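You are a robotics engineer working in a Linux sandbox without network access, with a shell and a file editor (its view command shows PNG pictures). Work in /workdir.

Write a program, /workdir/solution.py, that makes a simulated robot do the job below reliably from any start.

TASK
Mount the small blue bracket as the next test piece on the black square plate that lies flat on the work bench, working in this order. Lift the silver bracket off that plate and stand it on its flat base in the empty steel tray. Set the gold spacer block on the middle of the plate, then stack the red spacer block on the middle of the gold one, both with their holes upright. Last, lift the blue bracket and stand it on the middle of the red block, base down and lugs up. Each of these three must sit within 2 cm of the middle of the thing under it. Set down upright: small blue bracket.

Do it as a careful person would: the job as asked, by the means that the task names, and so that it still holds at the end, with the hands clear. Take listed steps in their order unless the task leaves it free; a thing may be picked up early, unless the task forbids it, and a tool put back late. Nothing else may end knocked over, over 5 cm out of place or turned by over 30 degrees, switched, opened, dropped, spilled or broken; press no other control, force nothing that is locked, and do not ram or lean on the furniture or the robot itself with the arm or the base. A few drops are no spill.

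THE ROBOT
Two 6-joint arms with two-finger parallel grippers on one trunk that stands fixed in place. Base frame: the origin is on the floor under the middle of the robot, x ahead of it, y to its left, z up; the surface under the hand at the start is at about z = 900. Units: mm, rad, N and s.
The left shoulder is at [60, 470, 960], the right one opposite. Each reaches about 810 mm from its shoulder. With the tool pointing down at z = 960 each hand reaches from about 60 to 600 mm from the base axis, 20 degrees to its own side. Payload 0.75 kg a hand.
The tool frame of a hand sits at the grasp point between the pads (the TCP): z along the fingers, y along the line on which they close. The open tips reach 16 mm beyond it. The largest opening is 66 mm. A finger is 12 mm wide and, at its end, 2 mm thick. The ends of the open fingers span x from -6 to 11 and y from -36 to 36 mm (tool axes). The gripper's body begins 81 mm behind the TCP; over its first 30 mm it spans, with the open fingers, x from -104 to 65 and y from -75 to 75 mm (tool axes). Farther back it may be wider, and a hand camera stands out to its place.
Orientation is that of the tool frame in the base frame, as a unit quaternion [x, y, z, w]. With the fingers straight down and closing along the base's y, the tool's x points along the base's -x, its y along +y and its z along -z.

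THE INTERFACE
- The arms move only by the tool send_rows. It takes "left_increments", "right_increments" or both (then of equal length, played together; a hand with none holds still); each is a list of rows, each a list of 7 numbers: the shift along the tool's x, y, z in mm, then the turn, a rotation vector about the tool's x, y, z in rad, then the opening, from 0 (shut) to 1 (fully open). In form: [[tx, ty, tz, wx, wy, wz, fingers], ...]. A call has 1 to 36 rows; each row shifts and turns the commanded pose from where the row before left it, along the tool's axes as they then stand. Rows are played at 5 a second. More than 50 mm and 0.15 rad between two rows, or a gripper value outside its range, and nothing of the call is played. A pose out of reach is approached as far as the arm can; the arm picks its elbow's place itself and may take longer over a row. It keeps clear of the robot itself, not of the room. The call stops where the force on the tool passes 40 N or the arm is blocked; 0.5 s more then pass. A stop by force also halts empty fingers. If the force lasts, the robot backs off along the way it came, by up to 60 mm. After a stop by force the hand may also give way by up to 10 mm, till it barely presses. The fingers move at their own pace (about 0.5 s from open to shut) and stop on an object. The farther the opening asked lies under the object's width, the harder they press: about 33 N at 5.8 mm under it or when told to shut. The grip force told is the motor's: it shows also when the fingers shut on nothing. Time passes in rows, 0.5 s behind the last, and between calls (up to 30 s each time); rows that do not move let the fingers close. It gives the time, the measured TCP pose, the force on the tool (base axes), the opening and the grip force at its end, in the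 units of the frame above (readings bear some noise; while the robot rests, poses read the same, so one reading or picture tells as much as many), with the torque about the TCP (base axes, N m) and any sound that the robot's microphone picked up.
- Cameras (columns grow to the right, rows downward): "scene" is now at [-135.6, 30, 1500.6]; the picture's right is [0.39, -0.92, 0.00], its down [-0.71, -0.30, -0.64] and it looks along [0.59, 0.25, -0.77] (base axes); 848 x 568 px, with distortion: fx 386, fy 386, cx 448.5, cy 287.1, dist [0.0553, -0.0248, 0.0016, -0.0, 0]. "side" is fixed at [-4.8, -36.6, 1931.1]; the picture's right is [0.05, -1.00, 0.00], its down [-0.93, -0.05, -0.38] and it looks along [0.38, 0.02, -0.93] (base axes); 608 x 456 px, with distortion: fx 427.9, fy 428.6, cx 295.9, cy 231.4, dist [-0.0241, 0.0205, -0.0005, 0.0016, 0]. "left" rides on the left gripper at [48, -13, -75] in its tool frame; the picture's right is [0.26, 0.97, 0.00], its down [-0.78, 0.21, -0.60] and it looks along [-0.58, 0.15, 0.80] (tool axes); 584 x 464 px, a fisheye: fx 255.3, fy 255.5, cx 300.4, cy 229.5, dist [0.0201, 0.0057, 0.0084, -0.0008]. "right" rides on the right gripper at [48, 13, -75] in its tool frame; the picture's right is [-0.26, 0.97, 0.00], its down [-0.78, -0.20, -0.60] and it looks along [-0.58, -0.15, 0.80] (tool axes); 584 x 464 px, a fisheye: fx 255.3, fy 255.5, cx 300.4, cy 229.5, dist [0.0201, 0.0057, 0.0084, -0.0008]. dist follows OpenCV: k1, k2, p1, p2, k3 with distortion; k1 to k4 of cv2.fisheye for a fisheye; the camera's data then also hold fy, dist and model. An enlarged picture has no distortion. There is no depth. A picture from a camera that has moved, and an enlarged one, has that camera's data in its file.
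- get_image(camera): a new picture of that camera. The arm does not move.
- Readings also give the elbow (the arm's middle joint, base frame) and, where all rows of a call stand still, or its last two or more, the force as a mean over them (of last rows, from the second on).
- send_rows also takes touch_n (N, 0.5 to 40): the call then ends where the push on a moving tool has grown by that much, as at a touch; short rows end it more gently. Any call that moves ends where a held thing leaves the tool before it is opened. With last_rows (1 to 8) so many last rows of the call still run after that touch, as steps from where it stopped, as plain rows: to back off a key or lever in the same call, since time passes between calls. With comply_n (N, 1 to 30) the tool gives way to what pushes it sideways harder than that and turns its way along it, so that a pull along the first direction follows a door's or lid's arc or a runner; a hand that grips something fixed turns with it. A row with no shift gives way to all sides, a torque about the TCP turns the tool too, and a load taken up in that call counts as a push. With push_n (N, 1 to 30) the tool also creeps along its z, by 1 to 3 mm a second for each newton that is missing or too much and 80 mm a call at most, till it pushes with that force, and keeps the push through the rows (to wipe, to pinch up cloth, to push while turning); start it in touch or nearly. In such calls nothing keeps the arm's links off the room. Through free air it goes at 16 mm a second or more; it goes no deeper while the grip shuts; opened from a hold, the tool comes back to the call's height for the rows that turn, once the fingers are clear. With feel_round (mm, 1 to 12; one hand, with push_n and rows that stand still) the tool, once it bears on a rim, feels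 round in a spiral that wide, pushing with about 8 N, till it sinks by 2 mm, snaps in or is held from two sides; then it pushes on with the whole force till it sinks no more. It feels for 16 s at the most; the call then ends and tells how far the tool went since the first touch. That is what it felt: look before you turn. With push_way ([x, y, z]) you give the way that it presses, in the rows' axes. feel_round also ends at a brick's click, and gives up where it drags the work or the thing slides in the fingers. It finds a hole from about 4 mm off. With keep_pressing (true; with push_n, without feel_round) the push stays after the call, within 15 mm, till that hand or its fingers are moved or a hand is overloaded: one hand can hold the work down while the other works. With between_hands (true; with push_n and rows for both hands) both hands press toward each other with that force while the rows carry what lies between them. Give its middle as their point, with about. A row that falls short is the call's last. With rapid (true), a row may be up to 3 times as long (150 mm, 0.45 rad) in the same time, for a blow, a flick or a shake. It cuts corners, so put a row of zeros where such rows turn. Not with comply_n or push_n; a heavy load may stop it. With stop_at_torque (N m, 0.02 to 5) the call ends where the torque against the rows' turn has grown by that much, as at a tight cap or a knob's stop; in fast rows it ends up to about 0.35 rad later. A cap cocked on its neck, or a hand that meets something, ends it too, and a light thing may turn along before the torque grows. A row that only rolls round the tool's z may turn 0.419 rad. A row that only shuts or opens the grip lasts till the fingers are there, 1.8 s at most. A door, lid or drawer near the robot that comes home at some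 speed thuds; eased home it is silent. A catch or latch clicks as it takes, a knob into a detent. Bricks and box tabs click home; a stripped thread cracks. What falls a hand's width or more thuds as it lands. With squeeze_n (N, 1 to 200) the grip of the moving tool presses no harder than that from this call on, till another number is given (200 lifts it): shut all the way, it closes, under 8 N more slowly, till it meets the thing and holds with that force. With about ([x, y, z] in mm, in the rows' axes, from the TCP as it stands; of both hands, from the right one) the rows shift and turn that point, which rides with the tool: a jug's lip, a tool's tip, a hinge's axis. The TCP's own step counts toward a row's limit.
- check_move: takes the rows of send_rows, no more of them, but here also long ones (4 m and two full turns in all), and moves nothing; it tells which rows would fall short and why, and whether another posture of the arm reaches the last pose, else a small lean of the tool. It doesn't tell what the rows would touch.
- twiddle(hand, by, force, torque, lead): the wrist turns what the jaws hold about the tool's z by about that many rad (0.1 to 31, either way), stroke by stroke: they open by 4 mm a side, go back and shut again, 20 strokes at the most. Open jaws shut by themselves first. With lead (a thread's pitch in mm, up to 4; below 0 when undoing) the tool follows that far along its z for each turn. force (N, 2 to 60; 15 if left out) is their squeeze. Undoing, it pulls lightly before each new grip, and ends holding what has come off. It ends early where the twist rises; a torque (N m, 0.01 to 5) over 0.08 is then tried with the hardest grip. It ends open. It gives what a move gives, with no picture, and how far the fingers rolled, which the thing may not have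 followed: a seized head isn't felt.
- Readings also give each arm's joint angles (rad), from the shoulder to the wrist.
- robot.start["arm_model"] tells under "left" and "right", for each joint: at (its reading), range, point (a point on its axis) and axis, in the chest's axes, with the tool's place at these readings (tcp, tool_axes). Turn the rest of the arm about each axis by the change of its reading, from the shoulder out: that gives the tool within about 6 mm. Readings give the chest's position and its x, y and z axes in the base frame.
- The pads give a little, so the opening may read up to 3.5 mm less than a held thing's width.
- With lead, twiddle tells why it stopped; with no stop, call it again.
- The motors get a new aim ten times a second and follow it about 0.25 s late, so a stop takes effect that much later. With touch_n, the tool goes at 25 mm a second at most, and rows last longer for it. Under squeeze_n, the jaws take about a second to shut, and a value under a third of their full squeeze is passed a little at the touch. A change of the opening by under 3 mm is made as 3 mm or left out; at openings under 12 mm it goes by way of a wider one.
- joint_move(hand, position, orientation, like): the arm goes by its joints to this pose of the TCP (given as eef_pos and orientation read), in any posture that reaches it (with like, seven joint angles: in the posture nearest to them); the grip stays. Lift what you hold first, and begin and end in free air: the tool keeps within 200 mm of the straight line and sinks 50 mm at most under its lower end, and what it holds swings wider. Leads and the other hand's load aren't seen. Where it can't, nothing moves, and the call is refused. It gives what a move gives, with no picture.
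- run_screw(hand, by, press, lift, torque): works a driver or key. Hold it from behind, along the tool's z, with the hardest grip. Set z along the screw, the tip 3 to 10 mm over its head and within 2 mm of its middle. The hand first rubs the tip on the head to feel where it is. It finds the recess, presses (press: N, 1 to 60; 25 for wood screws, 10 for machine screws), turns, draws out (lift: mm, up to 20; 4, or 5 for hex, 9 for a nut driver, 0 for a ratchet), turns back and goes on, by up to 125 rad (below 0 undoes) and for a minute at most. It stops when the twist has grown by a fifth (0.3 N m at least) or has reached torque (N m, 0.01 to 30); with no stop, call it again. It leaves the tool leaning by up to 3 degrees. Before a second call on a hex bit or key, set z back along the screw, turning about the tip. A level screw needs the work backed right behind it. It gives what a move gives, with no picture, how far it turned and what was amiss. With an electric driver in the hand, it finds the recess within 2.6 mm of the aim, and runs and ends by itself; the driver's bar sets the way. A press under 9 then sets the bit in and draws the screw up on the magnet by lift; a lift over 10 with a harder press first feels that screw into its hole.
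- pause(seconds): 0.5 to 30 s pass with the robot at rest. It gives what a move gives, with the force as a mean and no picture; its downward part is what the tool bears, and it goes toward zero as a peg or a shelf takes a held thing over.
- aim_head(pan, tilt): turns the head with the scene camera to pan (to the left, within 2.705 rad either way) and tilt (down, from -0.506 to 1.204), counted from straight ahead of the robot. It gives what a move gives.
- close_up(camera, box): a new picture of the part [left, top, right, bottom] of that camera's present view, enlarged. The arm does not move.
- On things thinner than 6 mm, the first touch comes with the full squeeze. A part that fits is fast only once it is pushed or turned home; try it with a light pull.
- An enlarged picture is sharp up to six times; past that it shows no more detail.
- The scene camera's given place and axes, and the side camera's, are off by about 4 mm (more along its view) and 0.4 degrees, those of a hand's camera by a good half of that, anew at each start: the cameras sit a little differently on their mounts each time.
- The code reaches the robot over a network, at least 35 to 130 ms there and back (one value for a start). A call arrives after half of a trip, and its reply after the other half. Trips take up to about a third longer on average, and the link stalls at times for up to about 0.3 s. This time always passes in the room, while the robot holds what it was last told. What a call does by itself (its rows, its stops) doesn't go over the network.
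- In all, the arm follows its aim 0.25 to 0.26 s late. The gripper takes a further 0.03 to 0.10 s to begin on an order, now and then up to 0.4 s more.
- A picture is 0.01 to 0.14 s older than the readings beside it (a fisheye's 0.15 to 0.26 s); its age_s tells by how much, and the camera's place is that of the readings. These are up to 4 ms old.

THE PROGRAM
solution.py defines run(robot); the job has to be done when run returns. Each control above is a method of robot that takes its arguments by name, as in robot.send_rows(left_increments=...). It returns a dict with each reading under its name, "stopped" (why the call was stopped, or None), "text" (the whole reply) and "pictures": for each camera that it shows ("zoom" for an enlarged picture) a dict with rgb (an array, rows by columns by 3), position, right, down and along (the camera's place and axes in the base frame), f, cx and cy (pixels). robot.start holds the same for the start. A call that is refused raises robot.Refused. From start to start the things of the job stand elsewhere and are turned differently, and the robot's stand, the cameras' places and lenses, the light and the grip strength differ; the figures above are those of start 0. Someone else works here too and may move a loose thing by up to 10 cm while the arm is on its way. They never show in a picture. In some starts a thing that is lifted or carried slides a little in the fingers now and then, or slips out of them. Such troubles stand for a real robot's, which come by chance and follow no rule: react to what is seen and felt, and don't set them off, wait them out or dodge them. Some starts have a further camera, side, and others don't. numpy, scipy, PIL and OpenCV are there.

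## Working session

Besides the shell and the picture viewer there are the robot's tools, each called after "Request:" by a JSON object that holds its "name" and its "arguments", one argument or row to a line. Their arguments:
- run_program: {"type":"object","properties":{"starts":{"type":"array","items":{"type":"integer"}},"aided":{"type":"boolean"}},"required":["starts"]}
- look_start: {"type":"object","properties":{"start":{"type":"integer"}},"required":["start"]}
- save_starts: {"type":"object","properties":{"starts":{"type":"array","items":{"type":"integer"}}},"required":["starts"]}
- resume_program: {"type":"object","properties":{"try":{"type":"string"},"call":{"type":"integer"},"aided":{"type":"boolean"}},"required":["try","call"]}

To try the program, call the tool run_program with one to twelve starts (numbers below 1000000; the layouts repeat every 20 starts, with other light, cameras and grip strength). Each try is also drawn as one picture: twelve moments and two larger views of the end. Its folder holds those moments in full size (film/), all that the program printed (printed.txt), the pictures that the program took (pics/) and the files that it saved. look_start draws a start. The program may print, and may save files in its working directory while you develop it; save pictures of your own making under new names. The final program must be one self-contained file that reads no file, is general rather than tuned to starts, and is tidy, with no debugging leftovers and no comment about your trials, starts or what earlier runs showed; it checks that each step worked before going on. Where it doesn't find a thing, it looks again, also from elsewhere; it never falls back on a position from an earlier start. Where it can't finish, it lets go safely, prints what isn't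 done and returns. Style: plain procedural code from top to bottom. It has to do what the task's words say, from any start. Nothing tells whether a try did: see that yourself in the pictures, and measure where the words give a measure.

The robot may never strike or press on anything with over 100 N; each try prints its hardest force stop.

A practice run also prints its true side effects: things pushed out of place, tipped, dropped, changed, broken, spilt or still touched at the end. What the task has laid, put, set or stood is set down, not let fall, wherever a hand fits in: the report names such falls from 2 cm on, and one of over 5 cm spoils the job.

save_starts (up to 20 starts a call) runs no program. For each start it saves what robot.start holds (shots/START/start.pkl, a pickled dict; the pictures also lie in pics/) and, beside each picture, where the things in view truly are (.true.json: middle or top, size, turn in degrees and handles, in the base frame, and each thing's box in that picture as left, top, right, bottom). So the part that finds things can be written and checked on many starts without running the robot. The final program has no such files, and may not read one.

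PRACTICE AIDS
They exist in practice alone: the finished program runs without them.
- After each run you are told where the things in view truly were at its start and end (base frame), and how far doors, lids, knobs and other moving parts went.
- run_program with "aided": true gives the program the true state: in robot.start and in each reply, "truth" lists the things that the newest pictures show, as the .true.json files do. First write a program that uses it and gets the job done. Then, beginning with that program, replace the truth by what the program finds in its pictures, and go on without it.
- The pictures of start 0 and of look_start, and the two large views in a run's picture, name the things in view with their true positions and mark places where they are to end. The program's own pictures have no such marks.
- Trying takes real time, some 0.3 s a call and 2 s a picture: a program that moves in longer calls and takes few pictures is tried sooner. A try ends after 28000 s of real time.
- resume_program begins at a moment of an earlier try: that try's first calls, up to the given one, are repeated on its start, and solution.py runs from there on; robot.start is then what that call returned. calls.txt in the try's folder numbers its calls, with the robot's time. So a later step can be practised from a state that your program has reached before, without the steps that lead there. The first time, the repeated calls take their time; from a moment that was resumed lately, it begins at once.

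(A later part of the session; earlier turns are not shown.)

```bash
cd /workdir; cat act.py
```

```text
# ---------------------------------------------------------------- the arms

FULL_OPENING = 66.0
EMPTY = 4.0
SLACK = np.array([0.037, 0.014])
ROUNDS = 24
REACH = 0.965
STEPS = (("silver", "tray"), ("gold", "plate"), ("red", "gold"), ("blue", "red"))
TITLES = dict(silver="silver bracket", tray="steel tray", gold="gold block", plate="black plate",
              red="red block", blue="blue bracket")


def wrap(angle):
    return (angle + np.pi) % (2 * np.pi) - np.pi


def tool_axes(heading, lean, roll=0.0):
    """The tool's axes when its fingers lean from straight down toward a heading."""
    angles = np.stack(np.broadcast_arrays(heading, -np.asarray(lean), roll), -1)
    return (Rotation.from_euler("ZYX", angles.reshape(-1, 3)).as_matrix() @ DOWN).reshape(angles.shape[:-1] + (3, 3))


def bearing(arm, place):
    return np.arctan2(place[..., 1] - arm["shoulder"][1], place[..., 0] - arm["shoulder"][0])


def to_numbers(arm, frame):
    """A tool pose as place, heading, lean and roll; the heading runs on as the wrist turns."""
    heading, pitch, roll = Rotation.from_matrix(frame[:3, :3] @ DOWN).as_euler("ZYX")
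    ahead = bearing(arm, frame[:3, 3])
    return np.r_[frame[:3, 3], ahead + wrap(heading - ahead), -pitch, roll]


def to_pose(numbers):
    return pose(tool_axes(*numbers[3:]), numbers[:3])


def note(arm, reply):
    hand = arm["hand"]
    arm["read"] = pose(Rotation.from_quat(reply[hand + "_orientation"]).as_matrix(), reply[hand + "_eef_pos"])
    arm["width"] = reply[hand + "_gripper_width"]


def new_arm(robot, hand):
    model = robot.start["arm_model"][hand]
    shoulder, elbow, wrist = np.array(model["point"])[[1, 3, 5]]
    arm = dict(hand=hand, shoulder=robot.start["chest position"] + shoulder @ np.array(robot.start["chest axes"]),
               upper=np.linalg.norm(elbow - shoulder), fore=np.linalg.norm(wrist - elbow),
               tool=np.linalg.norm(model["tcp"] - wrist), error=np.zeros((2, 3)), doubt=DOUBT_FIRST,
               mount=np.zeros(3), slack=np.zeros(2), opening=FULL_OPENING, held=None, grip=None, origin=None)
    note(arm, robot.start)
    arm["command"] = arm["read"]
    return arm


def corrected(arm, frame, sign=1):
    """From a pose as the motors read it to the true one, or back. The error turns with the arm's bearing."""
    shift, twist = sign * arm["error"] @ turn(bearing(arm, frame[:3, 3]) * UP).T
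    return pose(turn(twist) @ frame[:3, :3], frame[:3, 3] + shift)


def tool_pose(arm):
    return corrected(arm, arm["read"])


def wrist_offset(arm, axes, place):
    return place - arm["tool"] * axes[..., 2] - arm["shoulder"]


def within_reach(arm, numbers):
    """The pose, drawn toward the shoulder as far as needed for the arm to reach it."""
    offset = wrist_offset(arm, tool_axes(*numbers[3:]), numbers[:3])
    most = np.sqrt((0.98 * (arm["upper"] + arm["fore"])) ** 2 - offset[2] ** 2)
    return numbers - np.r_[unit(offset[:2]) * max(np.linalg.norm(offset[:2]) - most, 0), np.zeros(4)]


def strain(arm, axes, place):
    """How awkward tool poses are for the arm; infinite beyond its reach or its wrist's range."""
    offset = wrist_offset(arm, axes, place + 12 * UP)
    span = np.linalg.norm(offset, axis=-1)
    outward = unit(offset * [1, 1, 0])
    slope = np.arcsin(offset[..., 2] / span) - np.arccos(np.clip(
        (arm["fore"] ** 2 + span ** 2 - arm["upper"] ** 2) / (2 * arm["fore"] * span), -1, 1))
    forearm = np.cos(slope)[..., None] * outward + np.sin(slope)[..., None] * UP
    hinge = unit(np.cross(forearm, axes[..., 2]))
    bend, swivel, spin = (np.arccos(np.clip((a * b).sum(-1), -1, 1)) for a, b in (
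        (forearm, axes[..., 2]), (hinge, np.cross(UP, outward)), (hinge, axes[..., 1])))
    stretch = span / (arm["upper"] + arm["fore"])
    lean = np.arctan2(-axes[..., 2, 0], -axes[..., 2, 2])
    cost = ((np.maximum(stretch - 0.86, 0) / 0.05) ** 2 + (spin / 1.2) ** 2 + (swivel / 0.8) ** 2
            + (np.maximum(0.7 - bend, 0) / 0.2) ** 2 + ((lean - 0.25) / 0.28) ** 2)
    fine = (stretch < REACH) & (bend > 0.3) & (bend < 2.05) & (swivel < 1.4) & (spin < 2.2)
    return np.where(fine, cost, np.inf)


def linkage(arm, numbers):
    """The shoulder's and the elbow's angle at a pose, and how the pose shifts for a turn of either."""
    offset = wrist_offset(arm, tool_axes(*numbers[3:]), numbers[:3])
    span, upper, fore = np.linalg.norm(offset), arm["upper"], arm["fore"]
    inner = np.arccos(np.clip([(upper ** 2 + span ** 2 - fore ** 2) / (2 * upper * span),
                               (upper ** 2 + fore ** 2 - span ** 2) / (2 * upper * fore)], -1, 1))
    rise, outward = np.arcsin(offset[2] / span) + inner[0], unit(offset * [1, 1, 0])
    joints = arm["shoulder"] + np.outer([0, upper], np.cos(rise) * outward + np.sin(rise) * UP)
    return np.array([rise, inner[1]]), np.c_[np.cross(np.cross(outward, UP), numbers[:3] - joints), np.zeros((2, 3))]


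def in_steps(path):
    """The path after its first pose, in steps that are short enough for one row each."""
    counts = [int(max(np.linalg.norm(d[:3]) / 32, np.abs(d[3:]).sum() / 0.14)) + 1 for d in np.diff(path, axis=0)]
    return [numbers for a, b, count in zip(path, path[1:], counts) for numbers in np.linspace(a, b, count + 1)[1:]]


def drive(robot, arm, commands):
    """Sends the arm through commanded poses and waits a row at the end."""
    poses = [to_pose(numbers) for numbers in in_steps([to_numbers(arm, arm["command"]), *commands, commands[-1]])]
    for start in range(0, len(poses), 36):
        rows, last = [], arm["command"]
        for frame in poses[start:start + 36]:
            step, last = np.linalg.inv(last) @ frame, frame
            rows.append(np.r_[step[:3, 3], turn_of(step[:3, :3]), arm["opening"] / FULL_OPENING].tolist())
        reply = robot.send_rows(**{arm["hand"] + "_increments": rows})
        note(arm, reply)
        arm["command"] = arm["read"] if reply["stopped"] else last
        if reply["stopped"]:
            raise Trouble(f"the {arm['hand']} arm {reply['stopped'].split(';')[0]}")


def play(robot, arm, path):
    """Moves through true poses, given as numbers.

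    The command keeps its present lead over the soft joints, and takes up their slack wherever one turns back."""
    last = to_numbers(arm, arm["read"])
    angles, levers = linkage(arm, last)
    lead = np.clip(to_numbers(arm, arm["command"]) - last - arm["slack"] @ levers, -LEAD, LEAD)
    commands = []
    for numbers in in_steps([last] + [to_numbers(arm, corrected(arm, to_pose(n), -1)) for n in path]):
        ahead, levers = linkage(arm, numbers)
        moves = np.abs(ahead - angles) > 0.004
        slack = np.where(moves, SLACK * (ahead > angles), arm["slack"])
        if (slack != arm["slack"]).any():
            commands.append(last + lead + slack @ levers)
        commands.append(numbers + lead + slack @ levers)
        last, angles, arm["slack"] = numbers, np.where(moves, ahead, angles), slack
    drive(robot, arm, commands)


def settle(robot, arm, goal, aside=8.0, height=5.0):
    """Moves to a true pose, and again where the joints lag by more than is allowed."""
    numbers = within_reach(arm, to_numbers(arm, goal))
    for _ in range(3):
        play(robot, arm, [numbers])
        miss = tool_pose(arm)[:3, 3] - numbers[:3]
        if np.linalg.norm(miss[:2]) < aside and -height - 2 < miss[2] < height:
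            return


def set_fingers(robot, arm, opening):
    arm["opening"] = opening
    note(arm, robot.send_rows(**{arm["hand"] + "_increments": [[0, 0, 0, 0, 0, 0, opening / FULL_OPENING]] * 2}))


# ---------------------------------------------------------------- keeping clear

def hand_points(opening):
    """Points on the fingers and the gripper's body, in the tool's frame."""
    sections = ((16, -6, 11, 3), (6, -6, 13, 7), (-6, -7, 15, 11), (-20, -8, 19, 16), (-36, -9, 23, 24),
                (-44, -10, 27, 36), (-62, -10, 27, 38))
    fingers = [[x, side * (opening / 2 + y), z] for z, back, front, thick in sections
               for x in np.linspace(back, front, 3) for y in (0, thick) for side in (-1, 1)]
    return np.vstack([fingers, grid(np.linspace(-104, 65, 10), np.linspace(-75, 75, 9), [-81])])


def obstacles(things, leave_out):
    """Each solid part as an upright box: middle, axes and half sizes seen from above, and its top."""
    boxes = []
    for name in set(things) - {leave_out}:
        for solid in SHAPES[name]["solids"]:
            points = apply(things[name], solid)
            middle, size, angle = cv2.minAreaRect(points[:, :2].astype(np.float32))
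            boxes.append((np.array(middle), turn(np.radians(angle) * UP)[:2, :2], np.array(size) / 2, points[:, 2].max()))
    return boxes


def beside(points, obstacle):
    middle, axes, half, _ = obstacle
    return np.linalg.norm(np.maximum(np.abs((points[..., :2] - middle) @ axes) - half, 0), axis=-1)


def crowding(points, boxes, room, floor):
    """A cost for how near the points come to what stands higher than the floor; infinite where they would touch."""
    gap = min([np.maximum(beside(points, b), points[:, 2] - b[3]).min() for b in boxes if b[3] > floor + 2] + [20])
    low = points[points[:, 2] < BENCH + 18]
    on_clutter = len(low) > 0 and sample(room, map_cell(low)).min() < CELL
    if gap < 2.5 or points[:, 2].min() < floor - 1:
        return np.inf
    return (max(14 - gap, 0) / 3.5) ** 2 + 5 * on_clutter


def travel(robot, arm, things, goal, margin):
    """Rises, then crosses the bench to above the goal, passing over everything by the margin."""
    points = hand_points(max(arm["width"], arm["opening"]))
    if arm["held"]:
        points = np.vstack([points, apply(arm["grip"], SHAPES[arm["held"]]["edges"][::3, :3])])
    start, end = to_numbers(arm, tool_pose(arm)), to_numbers(arm, goal)
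    count = int(max(np.linalg.norm(end[:3] - start[:3]) / 26, np.abs(end[3:] - start[3:]).sum() / 0.12)) + 2
    path = np.linspace(start, end, count)
    boxes = obstacles(things, arm["held"])
    for numbers in path:
        swept = apply(to_pose(within_reach(arm, numbers)), points)
        under = np.max([np.where(beside(swept, b) < 22, b[3], BENCH + CLUTTER) for b in boxes], axis=0)
        needed = numbers[2] + (under + margin - swept[:, 2]).max()
        numbers[2] = needed if arm["held"] else max(needed, numbers[2])
    path[-1, 2] = max(path[-1, 2], end[2])
    steps = np.arange(count)
    path[:, 2] = (path[:, 2] - 14 * np.abs(steps[:, None] - steps)).max(1)
    if path[0, 2] > start[2] + 3:
        settle(robot, arm, to_pose(path[0]))
    play(robot, arm, [within_reach(arm, numbers) for numbers in path[1:]])
    arm["doubt"] = np.maximum(arm["doubt"], DOUBT_MOVED)


def park(robot, arm):
    """Takes the hand up and to its own side, out of the head camera's way."""
    goal = pose(DOWN, arm["shoulder"] + [240, 0, 170])
    if np.linalg.norm(arm["read"][:3, 3] - goal[:3, 3]) < 40:
        return
    here = to_numbers(arm, tool_pose(arm))
    if here[2] < BENCH + 150:
        settle(robot, arm, shifted(tool_pose(arm), 35 * UP), 10, 10)
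        here[2] = BENCH + 160
        play(robot, arm, [within_reach(arm, here)])
    play(robot, arm, [to_numbers(arm, goal)])


# ---------------------------------------------------------------- looking with the hand's camera

def camera_fix(arm):
    """What takes the given place of the hand's camera to its true one."""
    return tool_pose(arm) @ upright(arm["mount"]) @ np.linalg.inv(arm["read"])


def look(robot, arm, things, focus=None):
    """Matches the hand's picture with the known things, which tells where the hand truly is and how it holds.

    Gives the support of each thing that is near and well in view."""
    picture = robot.get_image(camera=arm["hand"])["pictures"][arm["hand"]]
    pic, tool, held = view(picture, camera_fix(arm)), tool_pose(arm), arm["held"]
    scene = dict(things, finger1=tool @ upright([0, arm["width"] / 2, 0]), finger2=tool @ upright([0, -arm["width"] / 2, 0]))
    maps = edge_maps(pic, 3)
    if held:
        scene[held] = tool @ arm["grip"]
        arm["grip"] = np.linalg.inv(tool) @ match_held(pic, maps, scene, held, tool)
        # The pads hold the thing in their middle, so any offset across them is the camera's.
        arm["mount"][1] = np.clip(arm["mount"][1] - arm["grip"][1, 3], -6, 6)
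        arm["grip"][1, 3] = 0
        pic, scene[held] = view(picture, camera_fix(arm)), tool @ arm["grip"]
    resting = [n for n in things if n != held]
    near = [n for n in resting if n == focus or lies_over(tool[:3, 3], n, things[n], -75)]
    scene = match_resting(pic, maps, scene, resting, near or resting, upright(tool[:3, 3]), arm["doubt"])
    anchor = next(n for n in resting if n != focus)
    if focus:
        scene = fit(pic, scene, [(resting, upright(tool[:3, 3]), np.repeat(arm["doubt"], 3) / 2),
                                 ([focus], upright(scene[focus][:3, 3]), [1, 1, 0, 0, 0, 0.03])], (4, 3, 3))
    seen = {n: support(pic, n, scene) for n in near or resting}
    shares, amounts = np.array(list(seen.values())).T
    if shares @ amounts > MATCHED * max(amounts.sum(), 10):
        back = things[anchor] @ np.linalg.inv(scene[anchor])
        if focus:
            things[focus] = back @ scene[focus]
        true = back @ tool
        error = np.array([true[:3, 3] - arm["read"][:3, 3], turn_of(true[:3, :3] @ arm["read"][:3, :3].T)])
        arm["error"], arm["doubt"] = error @ turn(bearing(arm, arm["read"][:3, 3]) * UP), DOUBT_NEAR
    return {n: seen[n][0] for n in near if seen[n][1] > (10 if n == focus else 30)}


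def match_resting(pic, maps, scene, resting, near, centre, doubt):
    """Moves all resting things as one until they lie on the picture."""
    world = [(resting, centre, np.repeat(doubt, 3))]
    trials = [scene]
    edges = [np.concatenate(part) for part in zip(*[seen_edges(pic, n, scene) for n in near])]
    if doubt[0] > DOUBT_NEAR[0] and len(edges[0]) > 30:
        span = np.linspace(-2.5, 2.5, 21)
        shifts = grid(span, span, span[2::4])
        scores = shift_scores(pic, maps, [e[::1 + len(e) // 150] for e in edges], doubt[0] * shifts)
        best = doubt[0] * shifts[(scores - 0.01 * (shifts ** 2).sum(1)).argmax()]
        trials.append(fit(pic, {**scene, **{n: shifted(scene[n], best) for n in resting}}, world, (8, 6, 4, 4), near))
    trials = [fit(pic, trial, world, (10, 8, 6, 4, 3, 3)) for trial in trials]
    return max(trials, key=lambda trial: sum(np.prod(support(pic, n, trial)) for n in resting))


def match_held(pic, maps, scene, name, tool):
    """Finds how the thing sits between the pads; it can slide along them and swing about them."""
    shifts = grid(np.arange(-16, 17, 2.0), [-2, 0, 2], np.arange(-16, 17, 2.0)) @ tool[:3, :3].T
    trials = []
    for swing in np.arange(-0.4, 0.41, 0.1):
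        frame = pose(turn(swing * tool[:3, 1]) @ scene[name][:3, :3], scene[name][:3, 3])
        scores = shift_scores(pic, maps, [e[::2] for e in seen_edges(pic, name, {**scene, name: frame})], shifts)
        trials.append((scores.max(), shifted(frame, shifts[scores.argmax()])))
    frames = [scene[name]] + [f for _, f in sorted(trials, key=lambda t: -t[0])[:2]]
    fits = [fit(pic, {**scene, name: f}, [([name], pose(tool[:3, :3], f[:3, 3]), [3, 2, 3, 0.015, 0.08, 0.015])],
                (10, 8, 6, 4, 4, 3)) for f in frames]
    shares = np.array([support(pic, name, f)[0] for f in fits])
    return fits[(shares + [0.04, 0, 0]).argmax()][name]


def confirm(robot, job, arm, focus):
    """Looks, and makes sure that the thing aimed at and its neighbours are still in their places."""
    if arm["held"] and arm["width"] < EMPTY:
        raise Trouble(f"the {TITLES[arm['held']]} has left the fingers")
    for name, share in look(robot, arm, job["things"], focus).items():
        if share < (MATCHED if name == focus else 0 if job["setbacks"] else GONE):
            raise Trouble(f"the {TITLES[name]} is not where it was seen")


def survey(robot, job):
    """Finds all things anew with the head's camera, and with the hands' cameras what that one does not show."""
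    known = job["things"]
    holder = next((arm for arm in job["arms"].values() if arm["held"]), None)
    wanted = [n for n in SURE if not (holder and holder["held"] == n)]
    head = overview(robot, "scene", np.eye(4))
    expected = {n: known[n] for n in wanted if n in known}
    found = {name: hit for name in expected if (hit := recognise(robot, head, name, expected))}
    for arm in [None] + ([] if holder else list(job["arms"].values())):
        whole = head
        if arm:
            play(robot, arm, [np.r_[330, 0.35 * arm["shoulder"][1], BENCH + 230, 0, 0, 0]])
            arm["doubt"] = DOUBT_FIRST
            if found:
                look(robot, arm, bring_to_rest(found, head["frame"][:3, 3]))
            whole = overview(robot, arm["hand"], camera_fix(arm))
        for name in wanted:
            if name not in found and (hit := search(robot, whole, name, found, 1.0 if holder else 0.7)):
                found[name] = hit
        if arm:
            park(robot, arm)
        if len(found) == len(wanted):
            break
    things = bring_to_rest(found, head["frame"][:3, 3])
    job["things"], job["room"] = {**known, **things}, room_map(head, things)
    return [n for n in wanted if n not in found]


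# ---------------------------------------------------------------- planning

HEADINGS = np.radians(np.arange(-180, 180, 10))
LEANS = np.radians(np.arange(-45, 51, 5))


def tool_place(name, axes, middle, bottom):
    """Where the tool must be to have the thing's middle between its pads and its tips just off the ground."""
    tips = np.maximum(*[-(axes @ [x, 0, 16])[..., 2] for x in (-6, 11)])
    place = middle - axes @ [2.5, 0, 7]
    place[..., 2] = bottom + tips + (5 if name in BLOCKS else 9)
    return place


def grasps(name, frame):
    """Ways to take the thing by two flat sides: the tool's pose and the width there."""
    size, bottom = SHAPES[name]["size"], corners(name, frame)[:, 2].min()
    for k, side in ((0, 1), (0, -1), (1, 1), (1, -1)):
        across = side * frame[:3, k]
        if size[k] < 50 and abs(across[2]) < 0.4:
            for axes in tool_axes(np.arctan2(-across[0], across[1]), LEANS, np.arcsin(across[2])):
                yield pose(axes, tool_place(name, axes, frame[:3, 3], bottom)), size[k]


def strain_table(arm, name, spots):
    """The strain of standing the thing at each spot, for each heading and lean."""
    axes = tool_axes(HEADINGS[:, None], LEANS)[None].repeat(len(spots), 0)
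    spots = np.array(spots).reshape(-1, 1, 1, 3)
    places = tool_place(name, axes, spots, spots[..., 2])
    return strain(arm, axes, places), axes, places


def best_set_down(job, name, table, lean, opening, extra):
    """The cheapest spot and heading with room for the hand: cost, spot's index and heading."""
    costs, axes, places = table
    costs = costs[..., lean] + extra
    boxes = obstacles(job["things"], name)
    best = (np.inf, None, None)
    for index in np.argsort(costs, axis=None)[:150]:
        i, j = np.unravel_index(index, costs.shape)
        if costs[i, j] >= best[0]:
            break
        tool = pose(axes[i, j, lean], places[i, j, lean])
        points = apply(tool, hand_points(opening))
        floor = points[:42, 2].min() - (5 if name in BLOCKS else 9)
        best = min(best, (costs[i, j] + crowding(points, boxes, job["room"], floor), i, HEADINGS[j]), key=lambda b: b[0])
    return best


def goal_spots(things, under):
    """Where a thing may stand on this one, each with a cost."""
    frame = things[under]
    offsets = grid(np.arange(-45, 46, 15.0), [-8.0, 0, 8], [0]) if under == "tray" else np.zeros((1, 3))
    spots = apply(frame, offsets)
    spots[:, 2] = surface(under, frame)
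    return spots, ((offsets / [30, 8, 1]) ** 2).sum(1)


def free_spots(job, name):
    """Places on the bare bench with room for the thing and a hand."""
    spots = MAP[::6, ::6][job["room"][::6, ::6] > 45] - 10 * UP
    spots = spots[np.abs(spots[:, 1]) < 400]
    for other, frame in job["things"].items():
        if other != name:
            spots = spots[np.array([not lies_over(s, other, frame, -55) for s in spots], bool)]
    return spots


def standing_lean(name, grip):
    """The tool's lean and roll at which the thing that it holds this way stands upright."""
    up = grip[:3, 2] * (-np.sign(grip[2, 2]) if name in BLOCKS else 1)
    return np.arctan2(-up[0], -up[2]), np.arcsin(up[1])


def holds(job, name):
    """All ways to get hold of the thing, each with its cost; just one if a hand has it already."""
    for hand, arm in job["arms"].items():
        if arm["held"]:
            yield 0.0, dict(hand=hand, grip=arm["grip"], opening=FULL_OPENING if name in BLOCKS else 50.0)
            return
    frame, boxes = job["things"][name], obstacles(job["things"], name)
    floor = corners(name, frame)[:, 2].min()
    for hand, arm in job["arms"].items():
        for tool, width in grasps(name, frame):
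            cost = strain(arm, tool[:3, :3], tool[:3, 3])
            for opening, narrow in ((width + 26, 0), (width + 16, 2)) if cost < np.inf else ():
                swept = np.vstack([apply(tool, hand_points(opening) - [0, 0, back]) for back in (0, 15, 30)])
                yield (cost + narrow + crowding(swept, boxes, job["room"], floor),
                       dict(hand=hand, grip=np.linalg.inv(tool) @ frame, width=width, opening=opening))


def plan(job, name, under):
    """Chooses hand, grasp and set-down. What no one hand can bring all the way is passed on by way of the bench."""
    things, arms = job["things"], job["arms"]
    halts = free_spots(job, name)
    at_halts = {hand: strain_table(arm, name, halts) for hand, arm in arms.items()}
    onward = np.linalg.norm(halts - things[name][:3, 3], axis=1)[:, None] / 200
    if under:
        spots, spot_costs = goal_spots(things, under)
        opening = min(SHAPES[name]["size"][1] + 26, FULL_OPENING)
        direct = {hand: [best_set_down(job, name, table, lean, opening, spot_costs[:, None]) for lean in range(len(LEANS))]
                  for hand, arm in arms.items() for table in [strain_table(arm, name, spots)]}
        second = np.min([(at_halts[hand][0] + [d[0] for d in direct[hand]]).min(2) for hand in arms], axis=0)
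        quarters = range(4) if name in BLOCKS else (0, 2)
        onward = onward + RELAY_COST + np.min([np.roll(second, q * len(HEADINGS) // 4, 1) for q in quarters], axis=0)
    best = dict(cost=np.inf)
    for cost, hold in sorted(holds(job, name), key=lambda h: h[0]):
        lean_gaps = np.abs(LEANS - standing_lean(name, hold["grip"])[0])
        if cost >= best["cost"] or lean_gaps.min() > 0.06:
            continue
        hand, lean = hold["hand"], lean_gaps.argmin()
        if under and cost + direct[hand][lean][0] < best["cost"]:
            rest, i, heading = direct[hand][lean]
            best = dict(hold, cost=cost + rest, under=under, spot=spots[i], heading=heading)
        if cost + onward.min(initial=np.inf) < best["cost"]:
            rest, i, heading = best_set_down(job, name, at_halts[hand], lean, hold["opening"], onward)
            if cost + rest < best["cost"]:
                best = dict(hold, cost=cost + rest, under=None, spot=halts[i], heading=heading)
    if best["cost"] == np.inf:
        raise Trouble(f"no hand can take the {TITLES[name]} to its place")
    return best


# ---------------------------------------------------------------- taking and setting down

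def take(robot, job, name, way):
    """Closes in on the thing, looking again at each stage, and grips it."""
    things, arm = job["things"], job["arms"][way["hand"]]

    def grasp(back):
        return things[name] @ np.linalg.inv(way["grip"]) @ upright([0, 0, -back])

    arm["opening"] = way["opening"]
    travel(robot, arm, things, shifted(grasp(80), 15 * UP), 45)
    confirm(robot, job, arm, name)
    for back, aside, height in ((62, 12, 12), (42, 5, 6), (18, 4, 5), (0, 3, 2.5)):
        settle(robot, arm, grasp(back), aside, height)
        confirm(robot, job, arm, name)
    if np.linalg.norm((tool_pose(arm) - grasp(0))[:3, 3]) > 7:
        raise Trouble(f"the hand does not get to the {TITLES[name]}")
    set_fingers(robot, arm, 0)
    if abs(arm["width"] + 1 - way["width"]) > 4.5:
        set_fingers(robot, arm, way["opening"])
        raise Trouble(f"the {TITLES[name]} is not between the pads")
    grip = np.linalg.inv(tool_pose(arm)) @ things[name]
    k = np.abs(grip[1, :3]).argmax()
    squared = turn(np.cross(grip[:3, k] * np.sign(grip[1, k]), [0, 1, 0])) @ grip[:3, :3]
    arm.update(held=name, grip=pose(squared, grip[:3, 3] * [1, 0, 1]), origin=tool_pose(arm))


def set_down(robot, job, way):
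    """Carries the held thing over its spot, lines it up by sight, lowers it till it bears, and lets go."""
    things, arm, under = job["things"], job["arms"][way["hand"]], way["under"]
    name = arm["held"]
    offset = way["spot"] - things[under][:3, 3] if under else None

    def goal(above):
        """The tool's pose that holds the thing upright; it comes in on a slant, which the soft joints follow best."""
        spot = things[under][:3, 3] + offset if under else way["spot"]
        slant = UP - 0.4 * unit((spot - arm["shoulder"]) * [1, 1, 0])
        axes = tool_axes(way["heading"], *standing_lean(name, arm["grip"]))
        return pose(axes, spot + above * slant + SHAPES[name]["size"][2] / 2 * UP - axes @ arm["grip"][:3, 3])

    travel(robot, arm, things, goal(26), 16)
    confirm(robot, job, arm, under)
    for above, aside, height in ((18, 8, 6), (9, 3, 3)):
        settle(robot, arm, goal(above), aside, height)
        confirm(robot, job, arm, under)
    if np.linalg.norm((tool_pose(arm) - goal(9))[:2, 3]) > 8:
        raise Trouble(f"the hand does not get the {TITLES[name]} over its place")
    lower(robot, arm, goal(0))
    placed = tool_pose(arm) @ arm["grip"]
    things[name] = pose(levelled(placed[:3, :3]), np.r_[placed[:2, 3], (goal(0) @ arm["grip"])[2, 3]])
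    arm["held"] = None
    set_fingers(robot, arm, way["opening"])


def lower(robot, arm, goal):
    """Goes down until what is under the thing holds the soft arm back, then takes the pressure off."""
    pressed = 0.0
    for _ in range(6):
        before = tool_pose(arm)
        by = (goal - before)[:3, 3]
        by = by if by[2] < -4 and pressed < 3 else -4 * UP
        play(robot, arm, [to_numbers(arm, shifted(before, by))])
        pressed = max(pressed + (tool_pose(arm) - before)[2, 3] - by[2], 0)
        early = (tool_pose(arm) - goal)[2, 3]
        if pressed > max(4, early + 2):
            drive(robot, arm, [to_numbers(arm, shifted(arm["command"], pressed * UP))])
            if early < 10:
                return
            break
    raise Trouble(f"the {TITLES[arm['held']]} does not come to rest where it should")


# ---------------------------------------------------------------- the job

def on_top(things, name):
    """The things that stand on this one, the topmost last."""
    above = [n for n in LOOSE if n != name and things[n][2, 3] > surface(name, things[name])
             and lies_over(things[n][:3, 3], name, things[name], -12)]
    return sorted(above, key=lambda n: things[n][2, 3])


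def in_place(things, name, under):
    frame, base = things[name], things[under]
    stands = (abs(frame[2, 2]) if name in BLOCKS else frame[2, 2]) > 0.99
    rests = abs(corners(name, frame)[:, 2].min() - surface(under, base)) < 2
    if under == "tray":
        return stands and rests and all(lies_over(p, under, base) for p in corners(name, frame))
    return stands and rests and np.linalg.norm((frame - base)[:2, 3]) < (16 if on_top(things, name) else 9)


def next_move(things):
    """The first step that is not done, or else a thing in its way that has to go on the bench; None at the end."""
    for name, under in STEPS:
        if not in_place(things, name, under):
            in_the_way = [n for n in on_top(things, under) if n != name and under != "tray"] + on_top(things, name)
            return (in_the_way[-1], None) if in_the_way else (name, under)
    return None


def work(robot, job):
    """Looks over the bench and makes one move. Tells whether the job is done."""
    holder = next((arm for arm in job["arms"].values() if arm["held"]), None)
    if holder and holder["width"] < EMPTY:
        holder["held"] = holder = None
    for arm in job["arms"].values():
        if arm is holder:
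            travel(robot, arm, job["things"], shifted(arm["origin"], 25 * UP), 16)
        else:
            park(robot, arm)
    robot.aim_head(pan=0.0, tilt=0.85)
    missing = survey(robot, job)
    if holder:
        name, under = job["move"]
        way = plan(job, name, None if under in missing or job["setbacks"] > 1 else under)
    elif missing:
        raise Trouble("not found: " + ", ".join(TITLES[n] for n in missing))
    elif not next_move(job["things"]):
        return True
    else:
        name, under = job["move"] = next_move(job["things"])
        way = plan(job, name, under)
        take(robot, job, name, way)
    set_down(robot, job, way)
    return False


def run(robot):
    job = dict(things={}, setbacks=0, arms={hand: new_arm(robot, hand) for hand in ("left", "right")})
    for _ in range(ROUNDS):
        try:
            if work(robot, job):
                print("Done: the silver bracket stands in the tray, and the blue one on the stack.")
                return
            job["setbacks"] = 0
        except (Trouble, robot.Refused) as trouble:
            print(f"Setback: {trouble}.")
            job["setbacks"] += 1
            for arm in job["arms"].values():
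                arm["doubt"] = DOUBT_FIRST
            if job["setbacks"] > 5:
                break
    print("Not done.")
```

```bash
cd /workdir; cat vis.py
```

```text
import cv2
import numpy as np
from scipy.spatial import ConvexHull
from scipy.spatial.transform import Rotation

BENCH = 900.0
UP = np.array([0.0, 0.0, 1.0])
DOWN = np.diag([-1.0, 1.0, -1.0])
TRAY_FLOOR = 4.0
CELL = 4.0
MAP = np.stack(np.meshgrid(np.arange(160, 720, CELL), np.arange(-660, 660, CELL), [BENCH + 10], indexing="ij"), -1)[:, :, 0]
SURE = dict(blue=0.6, red=0.6, gold=0.55, plate=0.6, tray=0.55, silver=0.55)
LOOSE = ("silver", "gold", "red", "blue")
BLOCKS = ("gold", "red")
MATCHED, GONE = 0.4, 0.22
CLUTTER = 12.0
RELAY_COST = 5.0
LEAD = np.array([20, 20, 30, 0.1, 0.1, 0.1])
DOUBT_FIRST, DOUBT_MOVED, DOUBT_NEAR = np.array([[12, 0.07], [7, 0.025], [2, 0.01]])


class Trouble(Exception):
    """A step did not go as planned."""


# ---------------------------------------------------------------- poses

def turn(vector):
    return Rotation.from_rotvec(vector).as_matrix()


def turn_of(matrix):
    return Rotation.from_matrix(matrix).as_rotvec()


def pose(axes, place):
    out = np.eye(4)
    out[:3, :3], out[:3, 3] = axes, place
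    return out


def apply(frame, points):
    return points @ frame[:3, :3].T + frame[:3, 3]


def shifted(frame, by):
    return pose(frame[:3, :3], frame[:3, 3] + by)


def upright(place):
    return pose(np.eye(3), place)


def unit(v):
    return v / np.maximum(np.linalg.norm(v, axis=-1, keepdims=True), 1e-9)


# ---------------------------------------------------------------- shapes

def edge(a, b, face1, face2, smooth=False, pitch=2.5):
    """Samples of an edge: point, direction, the two faces' normals, and whether it shows only in outline."""
    count = max(1, int(round(np.linalg.norm(b - a) / pitch)))
    return [np.r_[a + (b - a) * (i + 0.5) / count, unit(b - a), face1, face2, smooth] for i in range(count)]


def ring(middle, radius, normal):
    u = unit(np.cross(normal, [0.6, 0.5, 0.3]))
    v = np.cross(normal, u)
    return [np.r_[middle + radius * (u * np.cos(a) + v * np.sin(a)), v * np.cos(a) - u * np.sin(a), normal, normal, 0]
            for a in np.arange(10) * np.pi / 5]


def prism(outline, along, pitch=2.5):
    """Edges and corners of a convex outline swept by a vector."""
    outline, along = np.array(outline, float), np.array(along, float)
    axis = unit(along)
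    ahead = np.roll(outline, -1, 0)
    sides = unit(np.cross(ahead - outline, axis))
    sides *= np.sign(sides[0] @ (outline[0] - outline.mean(0)))
    edges = []
    for i, (a, b) in enumerate(zip(outline, ahead)):
        edges += edge(a, b, sides[i], -axis, pitch=pitch) + edge(a + along, b + along, sides[i], axis, pitch=pitch)
        edges += edge(a, a + along, sides[i], sides[i - 1], sides[i] @ sides[i - 1] > 0.7, pitch)
    return edges, np.vstack([outline, outline + along])


def box(x, y, low, high, pitch=2.5):
    return prism([[x, y, low], [-x, y, low], [-x, -y, low], [x, -y, low]], [0, 0, high - low], pitch)


def shape(size, edges, solids, chamfer=0.0):
    edges = np.array(edges).reshape(-1, 13)
    sharp = (edges[:, 6:9] * edges[:, 9:12]).sum(1) < 0.5
    edges[sharp, :3] -= chamfer * (edges[sharp, 6:9] + edges[sharp, 9:12])
    return dict(size=np.array(size, float), edges=edges, solids=solids, corners=np.vstack(solids),
                planes=[np.unique(ConvexHull(s).equations.round(4), axis=0) for s in solids])


def block_shape():
    edges, solid = box(20, 20, -12.5, 12.5)
    return shape([40, 40, 25], edges + ring(12.5 * UP, 3.3, UP) + ring(-12.5 * UP, 3.3, -UP), [solid], 0.45)


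def bracket_shape():
    edges, base = box(35, 14, -19, -11)
    solids = [base]
    arc = [(14 * np.cos(a), 5 + 14 * np.sin(a)) for a in np.linspace(0, np.pi, 11)]
    for side in (-1, 1):
        lug_edges, lug = prism([[x, 7.2 * side, z] for x, z in [(17, -11)] + arc + [(-17, -11)]], [0, 6.8 * side, 0])
        out = np.array([0.0, side, 0.0])
        edges += lug_edges + ring(14 * out + 5 * UP, 4.5, out) + ring(7.2 * out + 5 * UP, 4.5, -out)
        edges += ring(np.array([26.0 * side, 0, -11]), 2.75, UP)
        solids.append(lug)
    return shape([70, 28, 38], edges, solids, 0.2)


def plate_shape():
    edges, solid = box(40, 40, -2.5, 2.5, 3.5)
    return shape([80, 80, 5], edges, [solid], 0.1)


def tray_shape():
    rim = [[sx * 91 + 9 * np.cos(a), sy * 53.5 + 9 * np.sin(a), -9.7]
           for k, (sx, sy) in enumerate([(1, 1), (-1, 1), (-1, -1), (1, -1)]) for a in (k + np.arange(4) / 3) * np.pi / 2]
    edges, _ = prism(rim, [0, 0, 20.7], 7)
    walls = [box(100, 1.5, -11, 11)[1] + [0, 61 * s, 0] for s in (-1, 1)]
    walls += [box(1.5, 62.5, -11, 11)[1] + [98.5 * s, 0, 0] for s in (-1, 1)]
    return shape([200, 125, 22], edges, [w * [0.97, 0.97, 1] for w in walls], 0.5)


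def finger_shape(side):
    """The room that a finger takes in a picture, measured from its pad."""
    tip, knuckle, boss, root = ([[x, side * y, z] for x in xs for y in ys] for xs, ys, z in (
        ((-8, 13), (0.5, 6), 18), ((-10, 24), (0.5, 24), -33), ((-10, 28), (10, 36), -36), ((-12, 28), (2, 40), -80)))
    return shape([0, 0, 0], [], [np.array(tip + knuckle, float), np.array(knuckle + boss + root, float)])


SHAPES = dict(gold=block_shape(), red=block_shape(), silver=bracket_shape(), blue=bracket_shape(),
              plate=plate_shape(), tray=tray_shape(), finger1=finger_shape(1), finger2=finger_shape(-1))


# ---------------------------------------------------------------- pictures

def view(picture, fix):
    """A picture with its camera's corrected pose and its colour gradients."""
    light = np.log(picture["rgb"].astype(np.float32) + 20)
    red, green, blue = cv2.split(cv2.GaussianBlur(light, (0, 0), 1.0))
    tones = cv2.merge([(red + green + blue) / 3, red - green, 0.7 * ((red + green) / 2 - blue)])
    axes = np.array([picture["right"], picture["down"], picture["along"]], float).T
    return dict(picture, fix=fix, frame=fix @ pose(Rotation.from_matrix(axes).as_matrix(), picture["position"]),
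                gx=cv2.Sobel(tones, cv2.CV_32F, 1, 0, scale=1 / 8), gy=cv2.Sobel(tones, cv2.CV_32F, 0, 1, scale=1 / 8))


def project(pic, points):
    q = (points - pic["frame"][:3, 3]) @ pic["frame"][:3, :3]
    x, y, z = q[..., 0], q[..., 1], q[..., 2]
    k = pic.get("dist", np.zeros(5))
    if pic.get("model") == "fisheye":
        r = np.maximum(np.hypot(x, y), 1e-9)
        a = np.minimum(np.arctan2(r, z), 1.5)
        a2 = a * a
        scale = a * (1 + a2 * (k[0] + a2 * (k[1] + a2 * (k[2] + a2 * k[3])))) / r
        x, y = x * scale, y * scale
    else:
        x, y = x / np.maximum(z, 1), y / np.maximum(z, 1)
        r2 = np.minimum(x * x + y * y, 2.5)
        scale = 1 + r2 * (k[0] + r2 * (k[1] + r2 * k[4]))
        x, y = (x * scale + 2 * k[2] * x * y + k[3] * (r2 + 2 * x * x),
                y * scale + 2 * k[3] * x * y + k[2] * (r2 + 2 * y * y))
    return np.stack([pic["cx"] + pic["f"] * x, pic["cy"] + pic.get("fy", pic["f"]) * y], -1)


def sample(image, uv):
    flat = uv.reshape(len(uv), -1, 2).astype(np.float32)
    out = cv2.remap(image, flat, None, cv2.INTER_LINEAR, borderMode=cv2.BORDER_CONSTANT)
    return out.reshape(uv.shape[:-1] + image.shape[2:])


def screened(eye, points, name, frame):
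    """Which points the named thing hides from the eye."""
    back = np.linalg.inv(frame)
    eye, points = apply(back, eye), apply(back, points)
    out = np.zeros(len(points), bool)
    for planes in SHAPES[name]["planes"]:
        start = planes[:, :3] @ eye + planes[:, 3] + 0.7
        slope = (points - eye) @ planes[:, :3].T
        meet = -start / np.where(np.abs(slope) < 1e-9, 1e-9, slope)
        enter = np.where(slope < 0, meet, 0).max(1)
        leave = np.where(slope >= 0, meet, 1).min(1)
        out |= enter < np.minimum(leave, 1)
    return out


def seen_edges(pic, name, things):
    """The edge samples of a thing that the camera sees: points, normals in the picture and weights."""
    frame, eye = things[name], pic["frame"][:3, 3]
    e = SHAPES[name]["edges"]
    points, axes = apply(frame, e[:, :3]), frame[:3, :3]
    to_eye = unit(eye - points) @ axes
    facing1, facing2 = (e[:, 6:9] * to_eye).sum(1), (e[:, 9:12] * to_eye).sum(1)
    outline = (facing1 > 0) != (facing2 > 0)
    keep = outline | (np.minimum(facing1, facing2) > 0.15) & (e[:, 12] == 0)
    points, ways, outline = points[keep], e[keep, 3:6] @ axes.T, outline[keep]
    uv = project(pic, points)
    run = project(pic, points + 0.5 * ways) - uv
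    height, width = pic["rgb"].shape[:2]
    keep = (uv > 4).all(1) & (uv < [width - 5, height - 5]).all(1)
    for other, other_frame in things.items():
        keep &= ~screened(eye, points, other, other_frame)
    if pic.get("model") == "fisheye":
        keep &= np.hypot(*(uv - [pic["cx"], pic["cy"]]).T) < 1.12 * pic["f"]
    length = np.linalg.norm(run, axis=1)
    weight = np.where(outline, 1.0, 0.6) * length / max(length.max(initial=0), 1e-9)
    return points[keep], unit(run[keep] @ [[0, 1], [-1, 0]]), weight[keep]


def strength(gx, gy, nx, ny):
    """From 0 to 1: how much the gradients look like an edge with this normal."""
    across = ((gx * nx + gy * ny) ** 2).sum(-1)
    whole = (gx * gx + gy * gy).sum(-1) + 1e-9
    return (across / whole) ** 3 * across / (across + 0.03 ** 2), across


def find_edges(pic, uv, normals, reach):
    """For each sample, the offset along its normal to the likeliest edge, and that edge's strength."""
    steps = np.arange(-reach - 1, reach + 1.01, 0.5)
    line = uv[:, None] + normals[:, None] * steps[:, None]
    power, across = strength(sample(pic["gx"], line), sample(pic["gy"], line),
                             normals[:, 0, None, None], normals[:, 1, None, None])
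    peak = (across[:, 1:-1] >= across[:, :-2]) & (across[:, 1:-1] > across[:, 2:])
    worth = peak * power[:, 1:-1] * across[:, 1:-1] ** 0.15 * np.exp(-0.5 * (steps[1:-1] / (0.7 * reach)) ** 2)
    best, rows = worth.argmax(1) + 1, np.arange(len(uv))
    a, b, c = across[rows, best - 1], across[rows, best], across[rows, best + 1]
    fine = np.clip(0.5 * (a - c) / np.minimum(a - 2 * b + c, -1e-12), -0.5, 0.5)
    return steps[best] + 0.5 * fine, power[rows, best] * (worth.max(1) > 0)


def edge_maps(pic, spread):
    """For eight edge directions, how near each pixel is to such an edge."""
    maps = []
    kernel = cv2.getStructuringElement(cv2.MORPH_ELLIPSE, (2 * spread + 1,) * 2)
    for a in np.arange(8) * np.pi / 8:
        power = strength(pic["gx"], pic["gy"], np.float32(np.cos(a)), np.float32(np.sin(a)))[0]
        maps.append(cv2.GaussianBlur(cv2.dilate(power, kernel), (0, 0), 0.5 + spread / 2))
    return np.array(maps)


def shift_scores(pic, maps, edges, shifts):
    """How well the edge samples match the picture when moved by each of the shifts."""
    points, normals, weight = edges
    uv = np.rint(project(pic, points + shifts[:, None])).astype(int)
    way = np.rint(np.arctan2(normals[:, 1], normals[:, 0]) * 8 / np.pi).astype(int) % 8
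    hits = maps[way, uv[..., 1].clip(0, maps.shape[1] - 1), uv[..., 0].clip(0, maps.shape[2] - 1)]
    return hits @ weight / max(weight.sum(), 1e-9)


def grid(*ranges):
    return np.stack(np.meshgrid(*ranges), -1).reshape(-1, len(ranges))


def support(pic, name, things):
    """The share of a thing's expected edges that the picture shows, and how much of it is in view."""
    points, normals, weight = seen_edges(pic, name, things)
    if len(points) < 8:
        return 0.0, 0.0
    offset, power = find_edges(pic, project(pic, points), normals, 3)
    return float(weight @ (power * np.exp(-(offset / 2.0) ** 4)) / weight.sum()), float(weight.sum())


def fit(pic, things, groups, reaches, judged=None):
    """Moves groups of things until their edges lie on the picture's.

    A group is (names, frame, sigmas): its things move as one, and sigmas tells how far
    they may be expected to move along and about each axis of the frame."""
    things = dict(things)
    names = judged or [n for n in things if any(n in g[0] for g in groups)]
    prior = 1 / np.maximum(np.concatenate([g[2] for g in groups]), 1e-6)
    total = np.zeros(len(prior))
    for reach in reaches:
        rows, offsets, weights = [], [], []
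        for name in names:
            points, normals, weight = seen_edges(pic, name, things)
            if len(points) < 8:
                continue
            uv = project(pic, points)
            offset, power = find_edges(pic, uv, normals, reach)
            slope = np.stack([((project(pic, points + 0.1 * d) - uv) * normals).sum(1) / 0.1 for d in np.eye(3)], 1)
            rows.append(np.hstack([np.c_[slope @ f[:3, :3], np.cross(points - f[:3, 3], slope) @ f[:3, :3]]
                                   * (name in members) for members, f, _ in groups]))
            offsets.append(offset)
            weights.append(weight * power)
        if not rows:
            break
        rows, offsets, weights = np.vstack(rows), np.concatenate(offsets), np.concatenate(weights)
        step = np.zeros(len(prior))
        for scale in (0.6 * reach, 0.4 * reach, 0.3 * reach, 0.25 * reach):
            w = 0.1 * weights / (1 + ((offsets - rows @ step) / max(scale, 0.8)) ** 2) ** 2
            step = np.linalg.solve(rows.T @ (rows * w[:, None]) + np.diag(prior ** 2),
                                   rows.T @ (w * offsets) - prior ** 2 * total)
        total += step
        for (members, f, _), part in zip(groups, step.reshape(-1, 6)):
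            for name in members:
                things[name] = f @ pose(turn(part[3:]), part[:3]) @ np.linalg.inv(f) @ things[name]
    return things


# ---------------------------------------------------------------- finding things with the head camera

def corners(name, frame):
    return apply(frame, SHAPES[name]["corners"])


def surface(name, frame):
    """The height at which something put on this thing rests."""
    heights = corners(name, frame)[:, 2]
    return heights.min() + TRAY_FLOOR if name == "tray" else heights.max()


def lies_over(point, name, frame, margin=0.0):
    """Whether a point, seen from above, is at least margin inside the thing's outline."""
    outline = cv2.convexHull(corners(name, frame)[:, :2].astype(np.float32))
    return cv2.pointPolygonTest(outline, (float(point[0]), float(point[1])), True) >= margin


def along_ray(eye, point, height):
    return eye + (point - eye) * (height - eye[2]) / (point[2] - eye[2])


def map_cell(points):
    return (points[..., 1::-1] - MAP[0, 0, 1::-1]) / CELL


def tones_at(pic, points):
    """Brightness, redness and blueness at these points, on a log scale."""
    light = np.log(sample(cv2.GaussianBlur(pic["rgb"].astype(np.float32), (0, 0), 0.6), project(pic, points)) + 10)
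    return np.stack([light.mean(-1), light[..., 0] - light[..., 1], light[..., 2] - light[..., 1]], -1)


def colour_classes(tones):
    """What each point may belong to, from its tones less those of the bench."""
    bright, red, blue = np.moveaxis(tones, -1, 0)
    grey = (np.abs(red) < 0.15) & (blue > 0.2) & (blue < 0.85)
    bench = (np.abs(red) < 0.08) & (np.abs(blue) < 0.2) & (bright > -0.55) & (bright < 0.3)
    return dict(red=red > 0.6, blue=(blue > 0.85) & (red < 0.1), bench=bench, tray=grey,
                gold=(red < 0.6) & ((red > 0.1) | (bright > 0.2) & (red > 0.035)),
                plate=0.5 * ~bench + 0.5 * (grey & (bright < -0.5)), silver=(np.abs(red) < 0.15) & (blue < 0.85) & ~bench)


def likely_places(name, classes):
    """Places on the bench where a patch of the thing's colour and size stands out, the best first."""
    half = SHAPES[name]["size"][:2] / 2 + SHAPES[name]["size"][2] / 6
    span = int((np.hypot(*half) + 16) / CELL)
    x, y = np.mgrid[-span:span + 1, -span:span + 1] * CELL
    best = np.zeros(MAP.shape[:2], np.float32)
    for a in np.arange(12) * np.pi / 12:
        out = np.maximum(np.abs(x * np.cos(a) + y * np.sin(a)) - half[0], np.abs(y * np.cos(a) - x * np.sin(a)) - half[1])
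        inner, border = out < 0, (out > 5) & (out < 16)
        kernel = (inner / inner.sum() - border / border.sum()).astype(np.float32)
        best = np.maximum(best, cv2.filter2D(classes[name].astype(np.float32), -1, kernel))
    places = []
    while len(places) < 3 and best.max() > 0.2:
        places.append(MAP[np.unravel_index(best.argmax(), best.shape)])
        best[np.linalg.norm(MAP - places[-1], axis=-1) < 50] = 0
    return places


def overview(robot, camera, fix):
    """A whole picture, with the bench's tone and the colour classes over the map of the bench."""
    whole = view(robot.get_image(camera=camera)["pictures"][camera], fix)
    tones = tones_at(whole, MAP)
    bench = np.median(tones[(np.abs(MAP[..., 0] - 430) < 120) & (np.abs(MAP[..., 1]) < 300)], axis=0)
    return dict(whole, camera=camera, bench=bench, classes=colour_classes(tones - bench))


def close_up(robot, whole, point):
    height, width = whole["rgb"].shape[:2]
    ends = project(whole, point + np.outer([-160, 160], whole["frame"][:3, 0]))
    half = np.clip(np.linalg.norm(ends[1] - ends[0]) / 2, 30, width / 2) * np.array([1, height / width])
    middle = np.clip(project(whole, point), half, [width, height] - half)
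    box = np.r_[middle - half, middle + half].astype(int).tolist()
    picture = robot.close_up(camera=whole["camera"], box=box)["pictures"]["zoom"]
    return dict(view(picture, whole["fix"]), bench=whole["bench"])


def halved(pic):
    rgb = cv2.resize(pic["rgb"], None, fx=0.5, fy=0.5, interpolation=cv2.INTER_AREA)
    return view(dict(pic, rgb=rgb, f=pic["f"] / 2, cx=pic["cx"] / 2 - 0.25, cy=pic["cy"] / 2 - 0.25), pic["fix"])


def matches(pic, name, around, radius, attitude, things):
    """Poses near a place at which the thing's edges match the picture."""
    small = halved(pic)
    maps, eye, size = edge_maps(small, 2), pic["frame"][:3, 3], SHAPES[name]["size"]
    shifts = grid(*[np.arange(-radius, radius + 1, 2.5)] * 2, [0])
    period = np.pi * (2 if attitude[2, 2] < 0.5 else 0.5 if size[0] == size[1] else 1)
    levels = (2, 28, 54) if name in ("gold", "red", "blue") and attitude[2, 2] > 0.5 else (0,)
    for level in levels:
        middle = along_ray(eye, around, BENCH + level + np.abs(attitude[2]) @ size / 2)
        trials = []
        for yaw in np.linspace(0, period, int(period * np.hypot(*size[:2]) / 11), endpoint=False):
            frame = pose(turn(yaw * UP) @ attitude, middle)
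            edges = seen_edges(small, name, {**(things if radius < 40 else {}), name: frame})
            if len(edges[0]) >= 20:
                scores = shift_scores(small, maps, [e[::1 + len(e) // 90] for e in edges], shifts)
                trials.append((scores.max(), shifted(frame, shifts[scores.argmax()])))
        for _, frame in sorted(trials, key=lambda t: -t[0])[:2 if len(levels) > 1 else 4]:
            sight = unit(frame[:3, 3] - eye)
            across = unit(np.cross(sight, UP))
            ray = pose(np.array([across, np.cross(sight, across), sight]).T, frame[:3, 3])
            groups = [([name], ray, [5, 5, 10, 0, 0, 0]), ([name], upright(frame[:3, 3]), [0, 0, 0, 0.03, 0.03, 0.2])]
            yield fit(pic, {**things, name: frame}, groups, (9, 7, 5, 4, 3, 3))[name]


def likeness(pic, name, things):
    """How far the picture shows the thing, as a multiple of what makes it sure; nothing if the colour is wrong."""
    points = seen_edges(pic, name, things)[0]
    if len(points) < 8:
        return 0.0
    tones = tones_at(pic, points + 2.5 * unit(things[name][:3, 3] - points))
    return support(pic, name, things)[0] / SURE[name] * (colour_classes(tones - pic["bench"])[name].mean() > 0.3)


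def recognise(robot, whole, name, things):
    """Looks closely at where the thing was last. Gives its pose and the picture if it is still there."""
    pic = close_up(robot, whole, things[name][:3, 3])
    things = fit(pic, things, [([name], upright(things[name][:3, 3]), [3, 3, 0, 0, 0, 0.08])], (14, 10, 7, 5, 4, 3, 3))
    return (things[name], pic) if likeness(pic, name, things) > 0.85 else None


def search(robot, whole, name, found, enough):
    """Looks closely at the likely places in turn. Gives the thing's pose and the picture that shows it, or None."""
    things = {n: frame for n, (frame, _) in found.items()}
    places = [(place, 25) for place in likely_places(name, whole["classes"])]
    if name == "silver":
        places = [(things[n][:3, 3], radius) for n, radius in (("plate", 40), ("tray", 90)) if n in things] + places
    if name == "gold" and "red" in things:
        places.insert(1, (things["red"][:3, 3] - 25 * UP, 15))
    attitudes = [np.eye(3)] + [turn([np.pi / 2, 0, 0])] * (name in LOOSE)
    best = (0.0, None, None)
    for around, radius in places:
        pic = close_up(robot, whole, around)
        for attitude in attitudes:
            for frame in matches(pic, name, around, radius, attitude, things):
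                best = max(best, (likeness(pic, name, {**things, name: frame}), frame, pic), key=lambda t: t[0])
            if best[0] > 1:
                return best[1:]
    return best[1:] if best[0] > enough else None


def levelled(axes):
    """The nearest attitude that lies flat on a face, unless the thing plainly leans."""
    k = np.abs(axes[2]).argmax()
    way = np.cross(axes[:, k] * np.sign(axes[2, k]), UP)
    return turn(way) @ axes if np.linalg.norm(way) < 0.12 else axes


def bring_to_rest(found, head):
    """One camera leaves the distance open; each thing is moved along its ray until it rests on something."""
    def order(name):
        return name in LOOSE, np.linalg.norm(along_ray(head, found[name][0][:3, 3], BENCH) - head)

    things = {}
    for name in sorted(found, key=order):
        frame, pic = found[name]
        eye, axes = pic["frame"][:3, 3], levelled(frame[:3, :3])
        above = -corners(name, pose(axes, 0))[:, 2].min()
        middle = along_ray(eye, frame[:3, 3], BENCH + above)
        for other in sorted(things, key=lambda n: surface(n, things[n])):
            raised = along_ray(eye, frame[:3, 3], surface(other, things[other]) + above)
            if name in LOOSE and lies_over(raised, other, things[other]):
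                middle = raised
        things[name] = pose(axes, middle)
    for name, (_, pic) in found.items():
        things = fit(pic, things, [([name], upright(things[name][:3, 3]), [3, 3, 0, 0, 0, 0.1])], (4, 3, 3))
    return things


def room_map(whole, things):
    """For each cell of the map, the distance to the bench's edge or to anything on it but the known things."""
    free = whole["classes"]["bench"].astype(np.uint8)
    for name, frame in things.items():
        shadow = np.array([along_ray(whole["frame"][:3, 3], p, BENCH + 10) for p in corners(name, frame)])
        outline = cv2.convexHull(np.rint(map_cell(shadow)).astype(np.int32))
        cv2.polylines(cv2.fillConvexPoly(free, outline, 1), [outline], True, 1, 5)
    free = np.pad(cv2.medianBlur(free, 3)[1:-1, 1:-1], 1)
    return CELL * cv2.distanceTransform(free, cv2.DIST_L2, 5)
```

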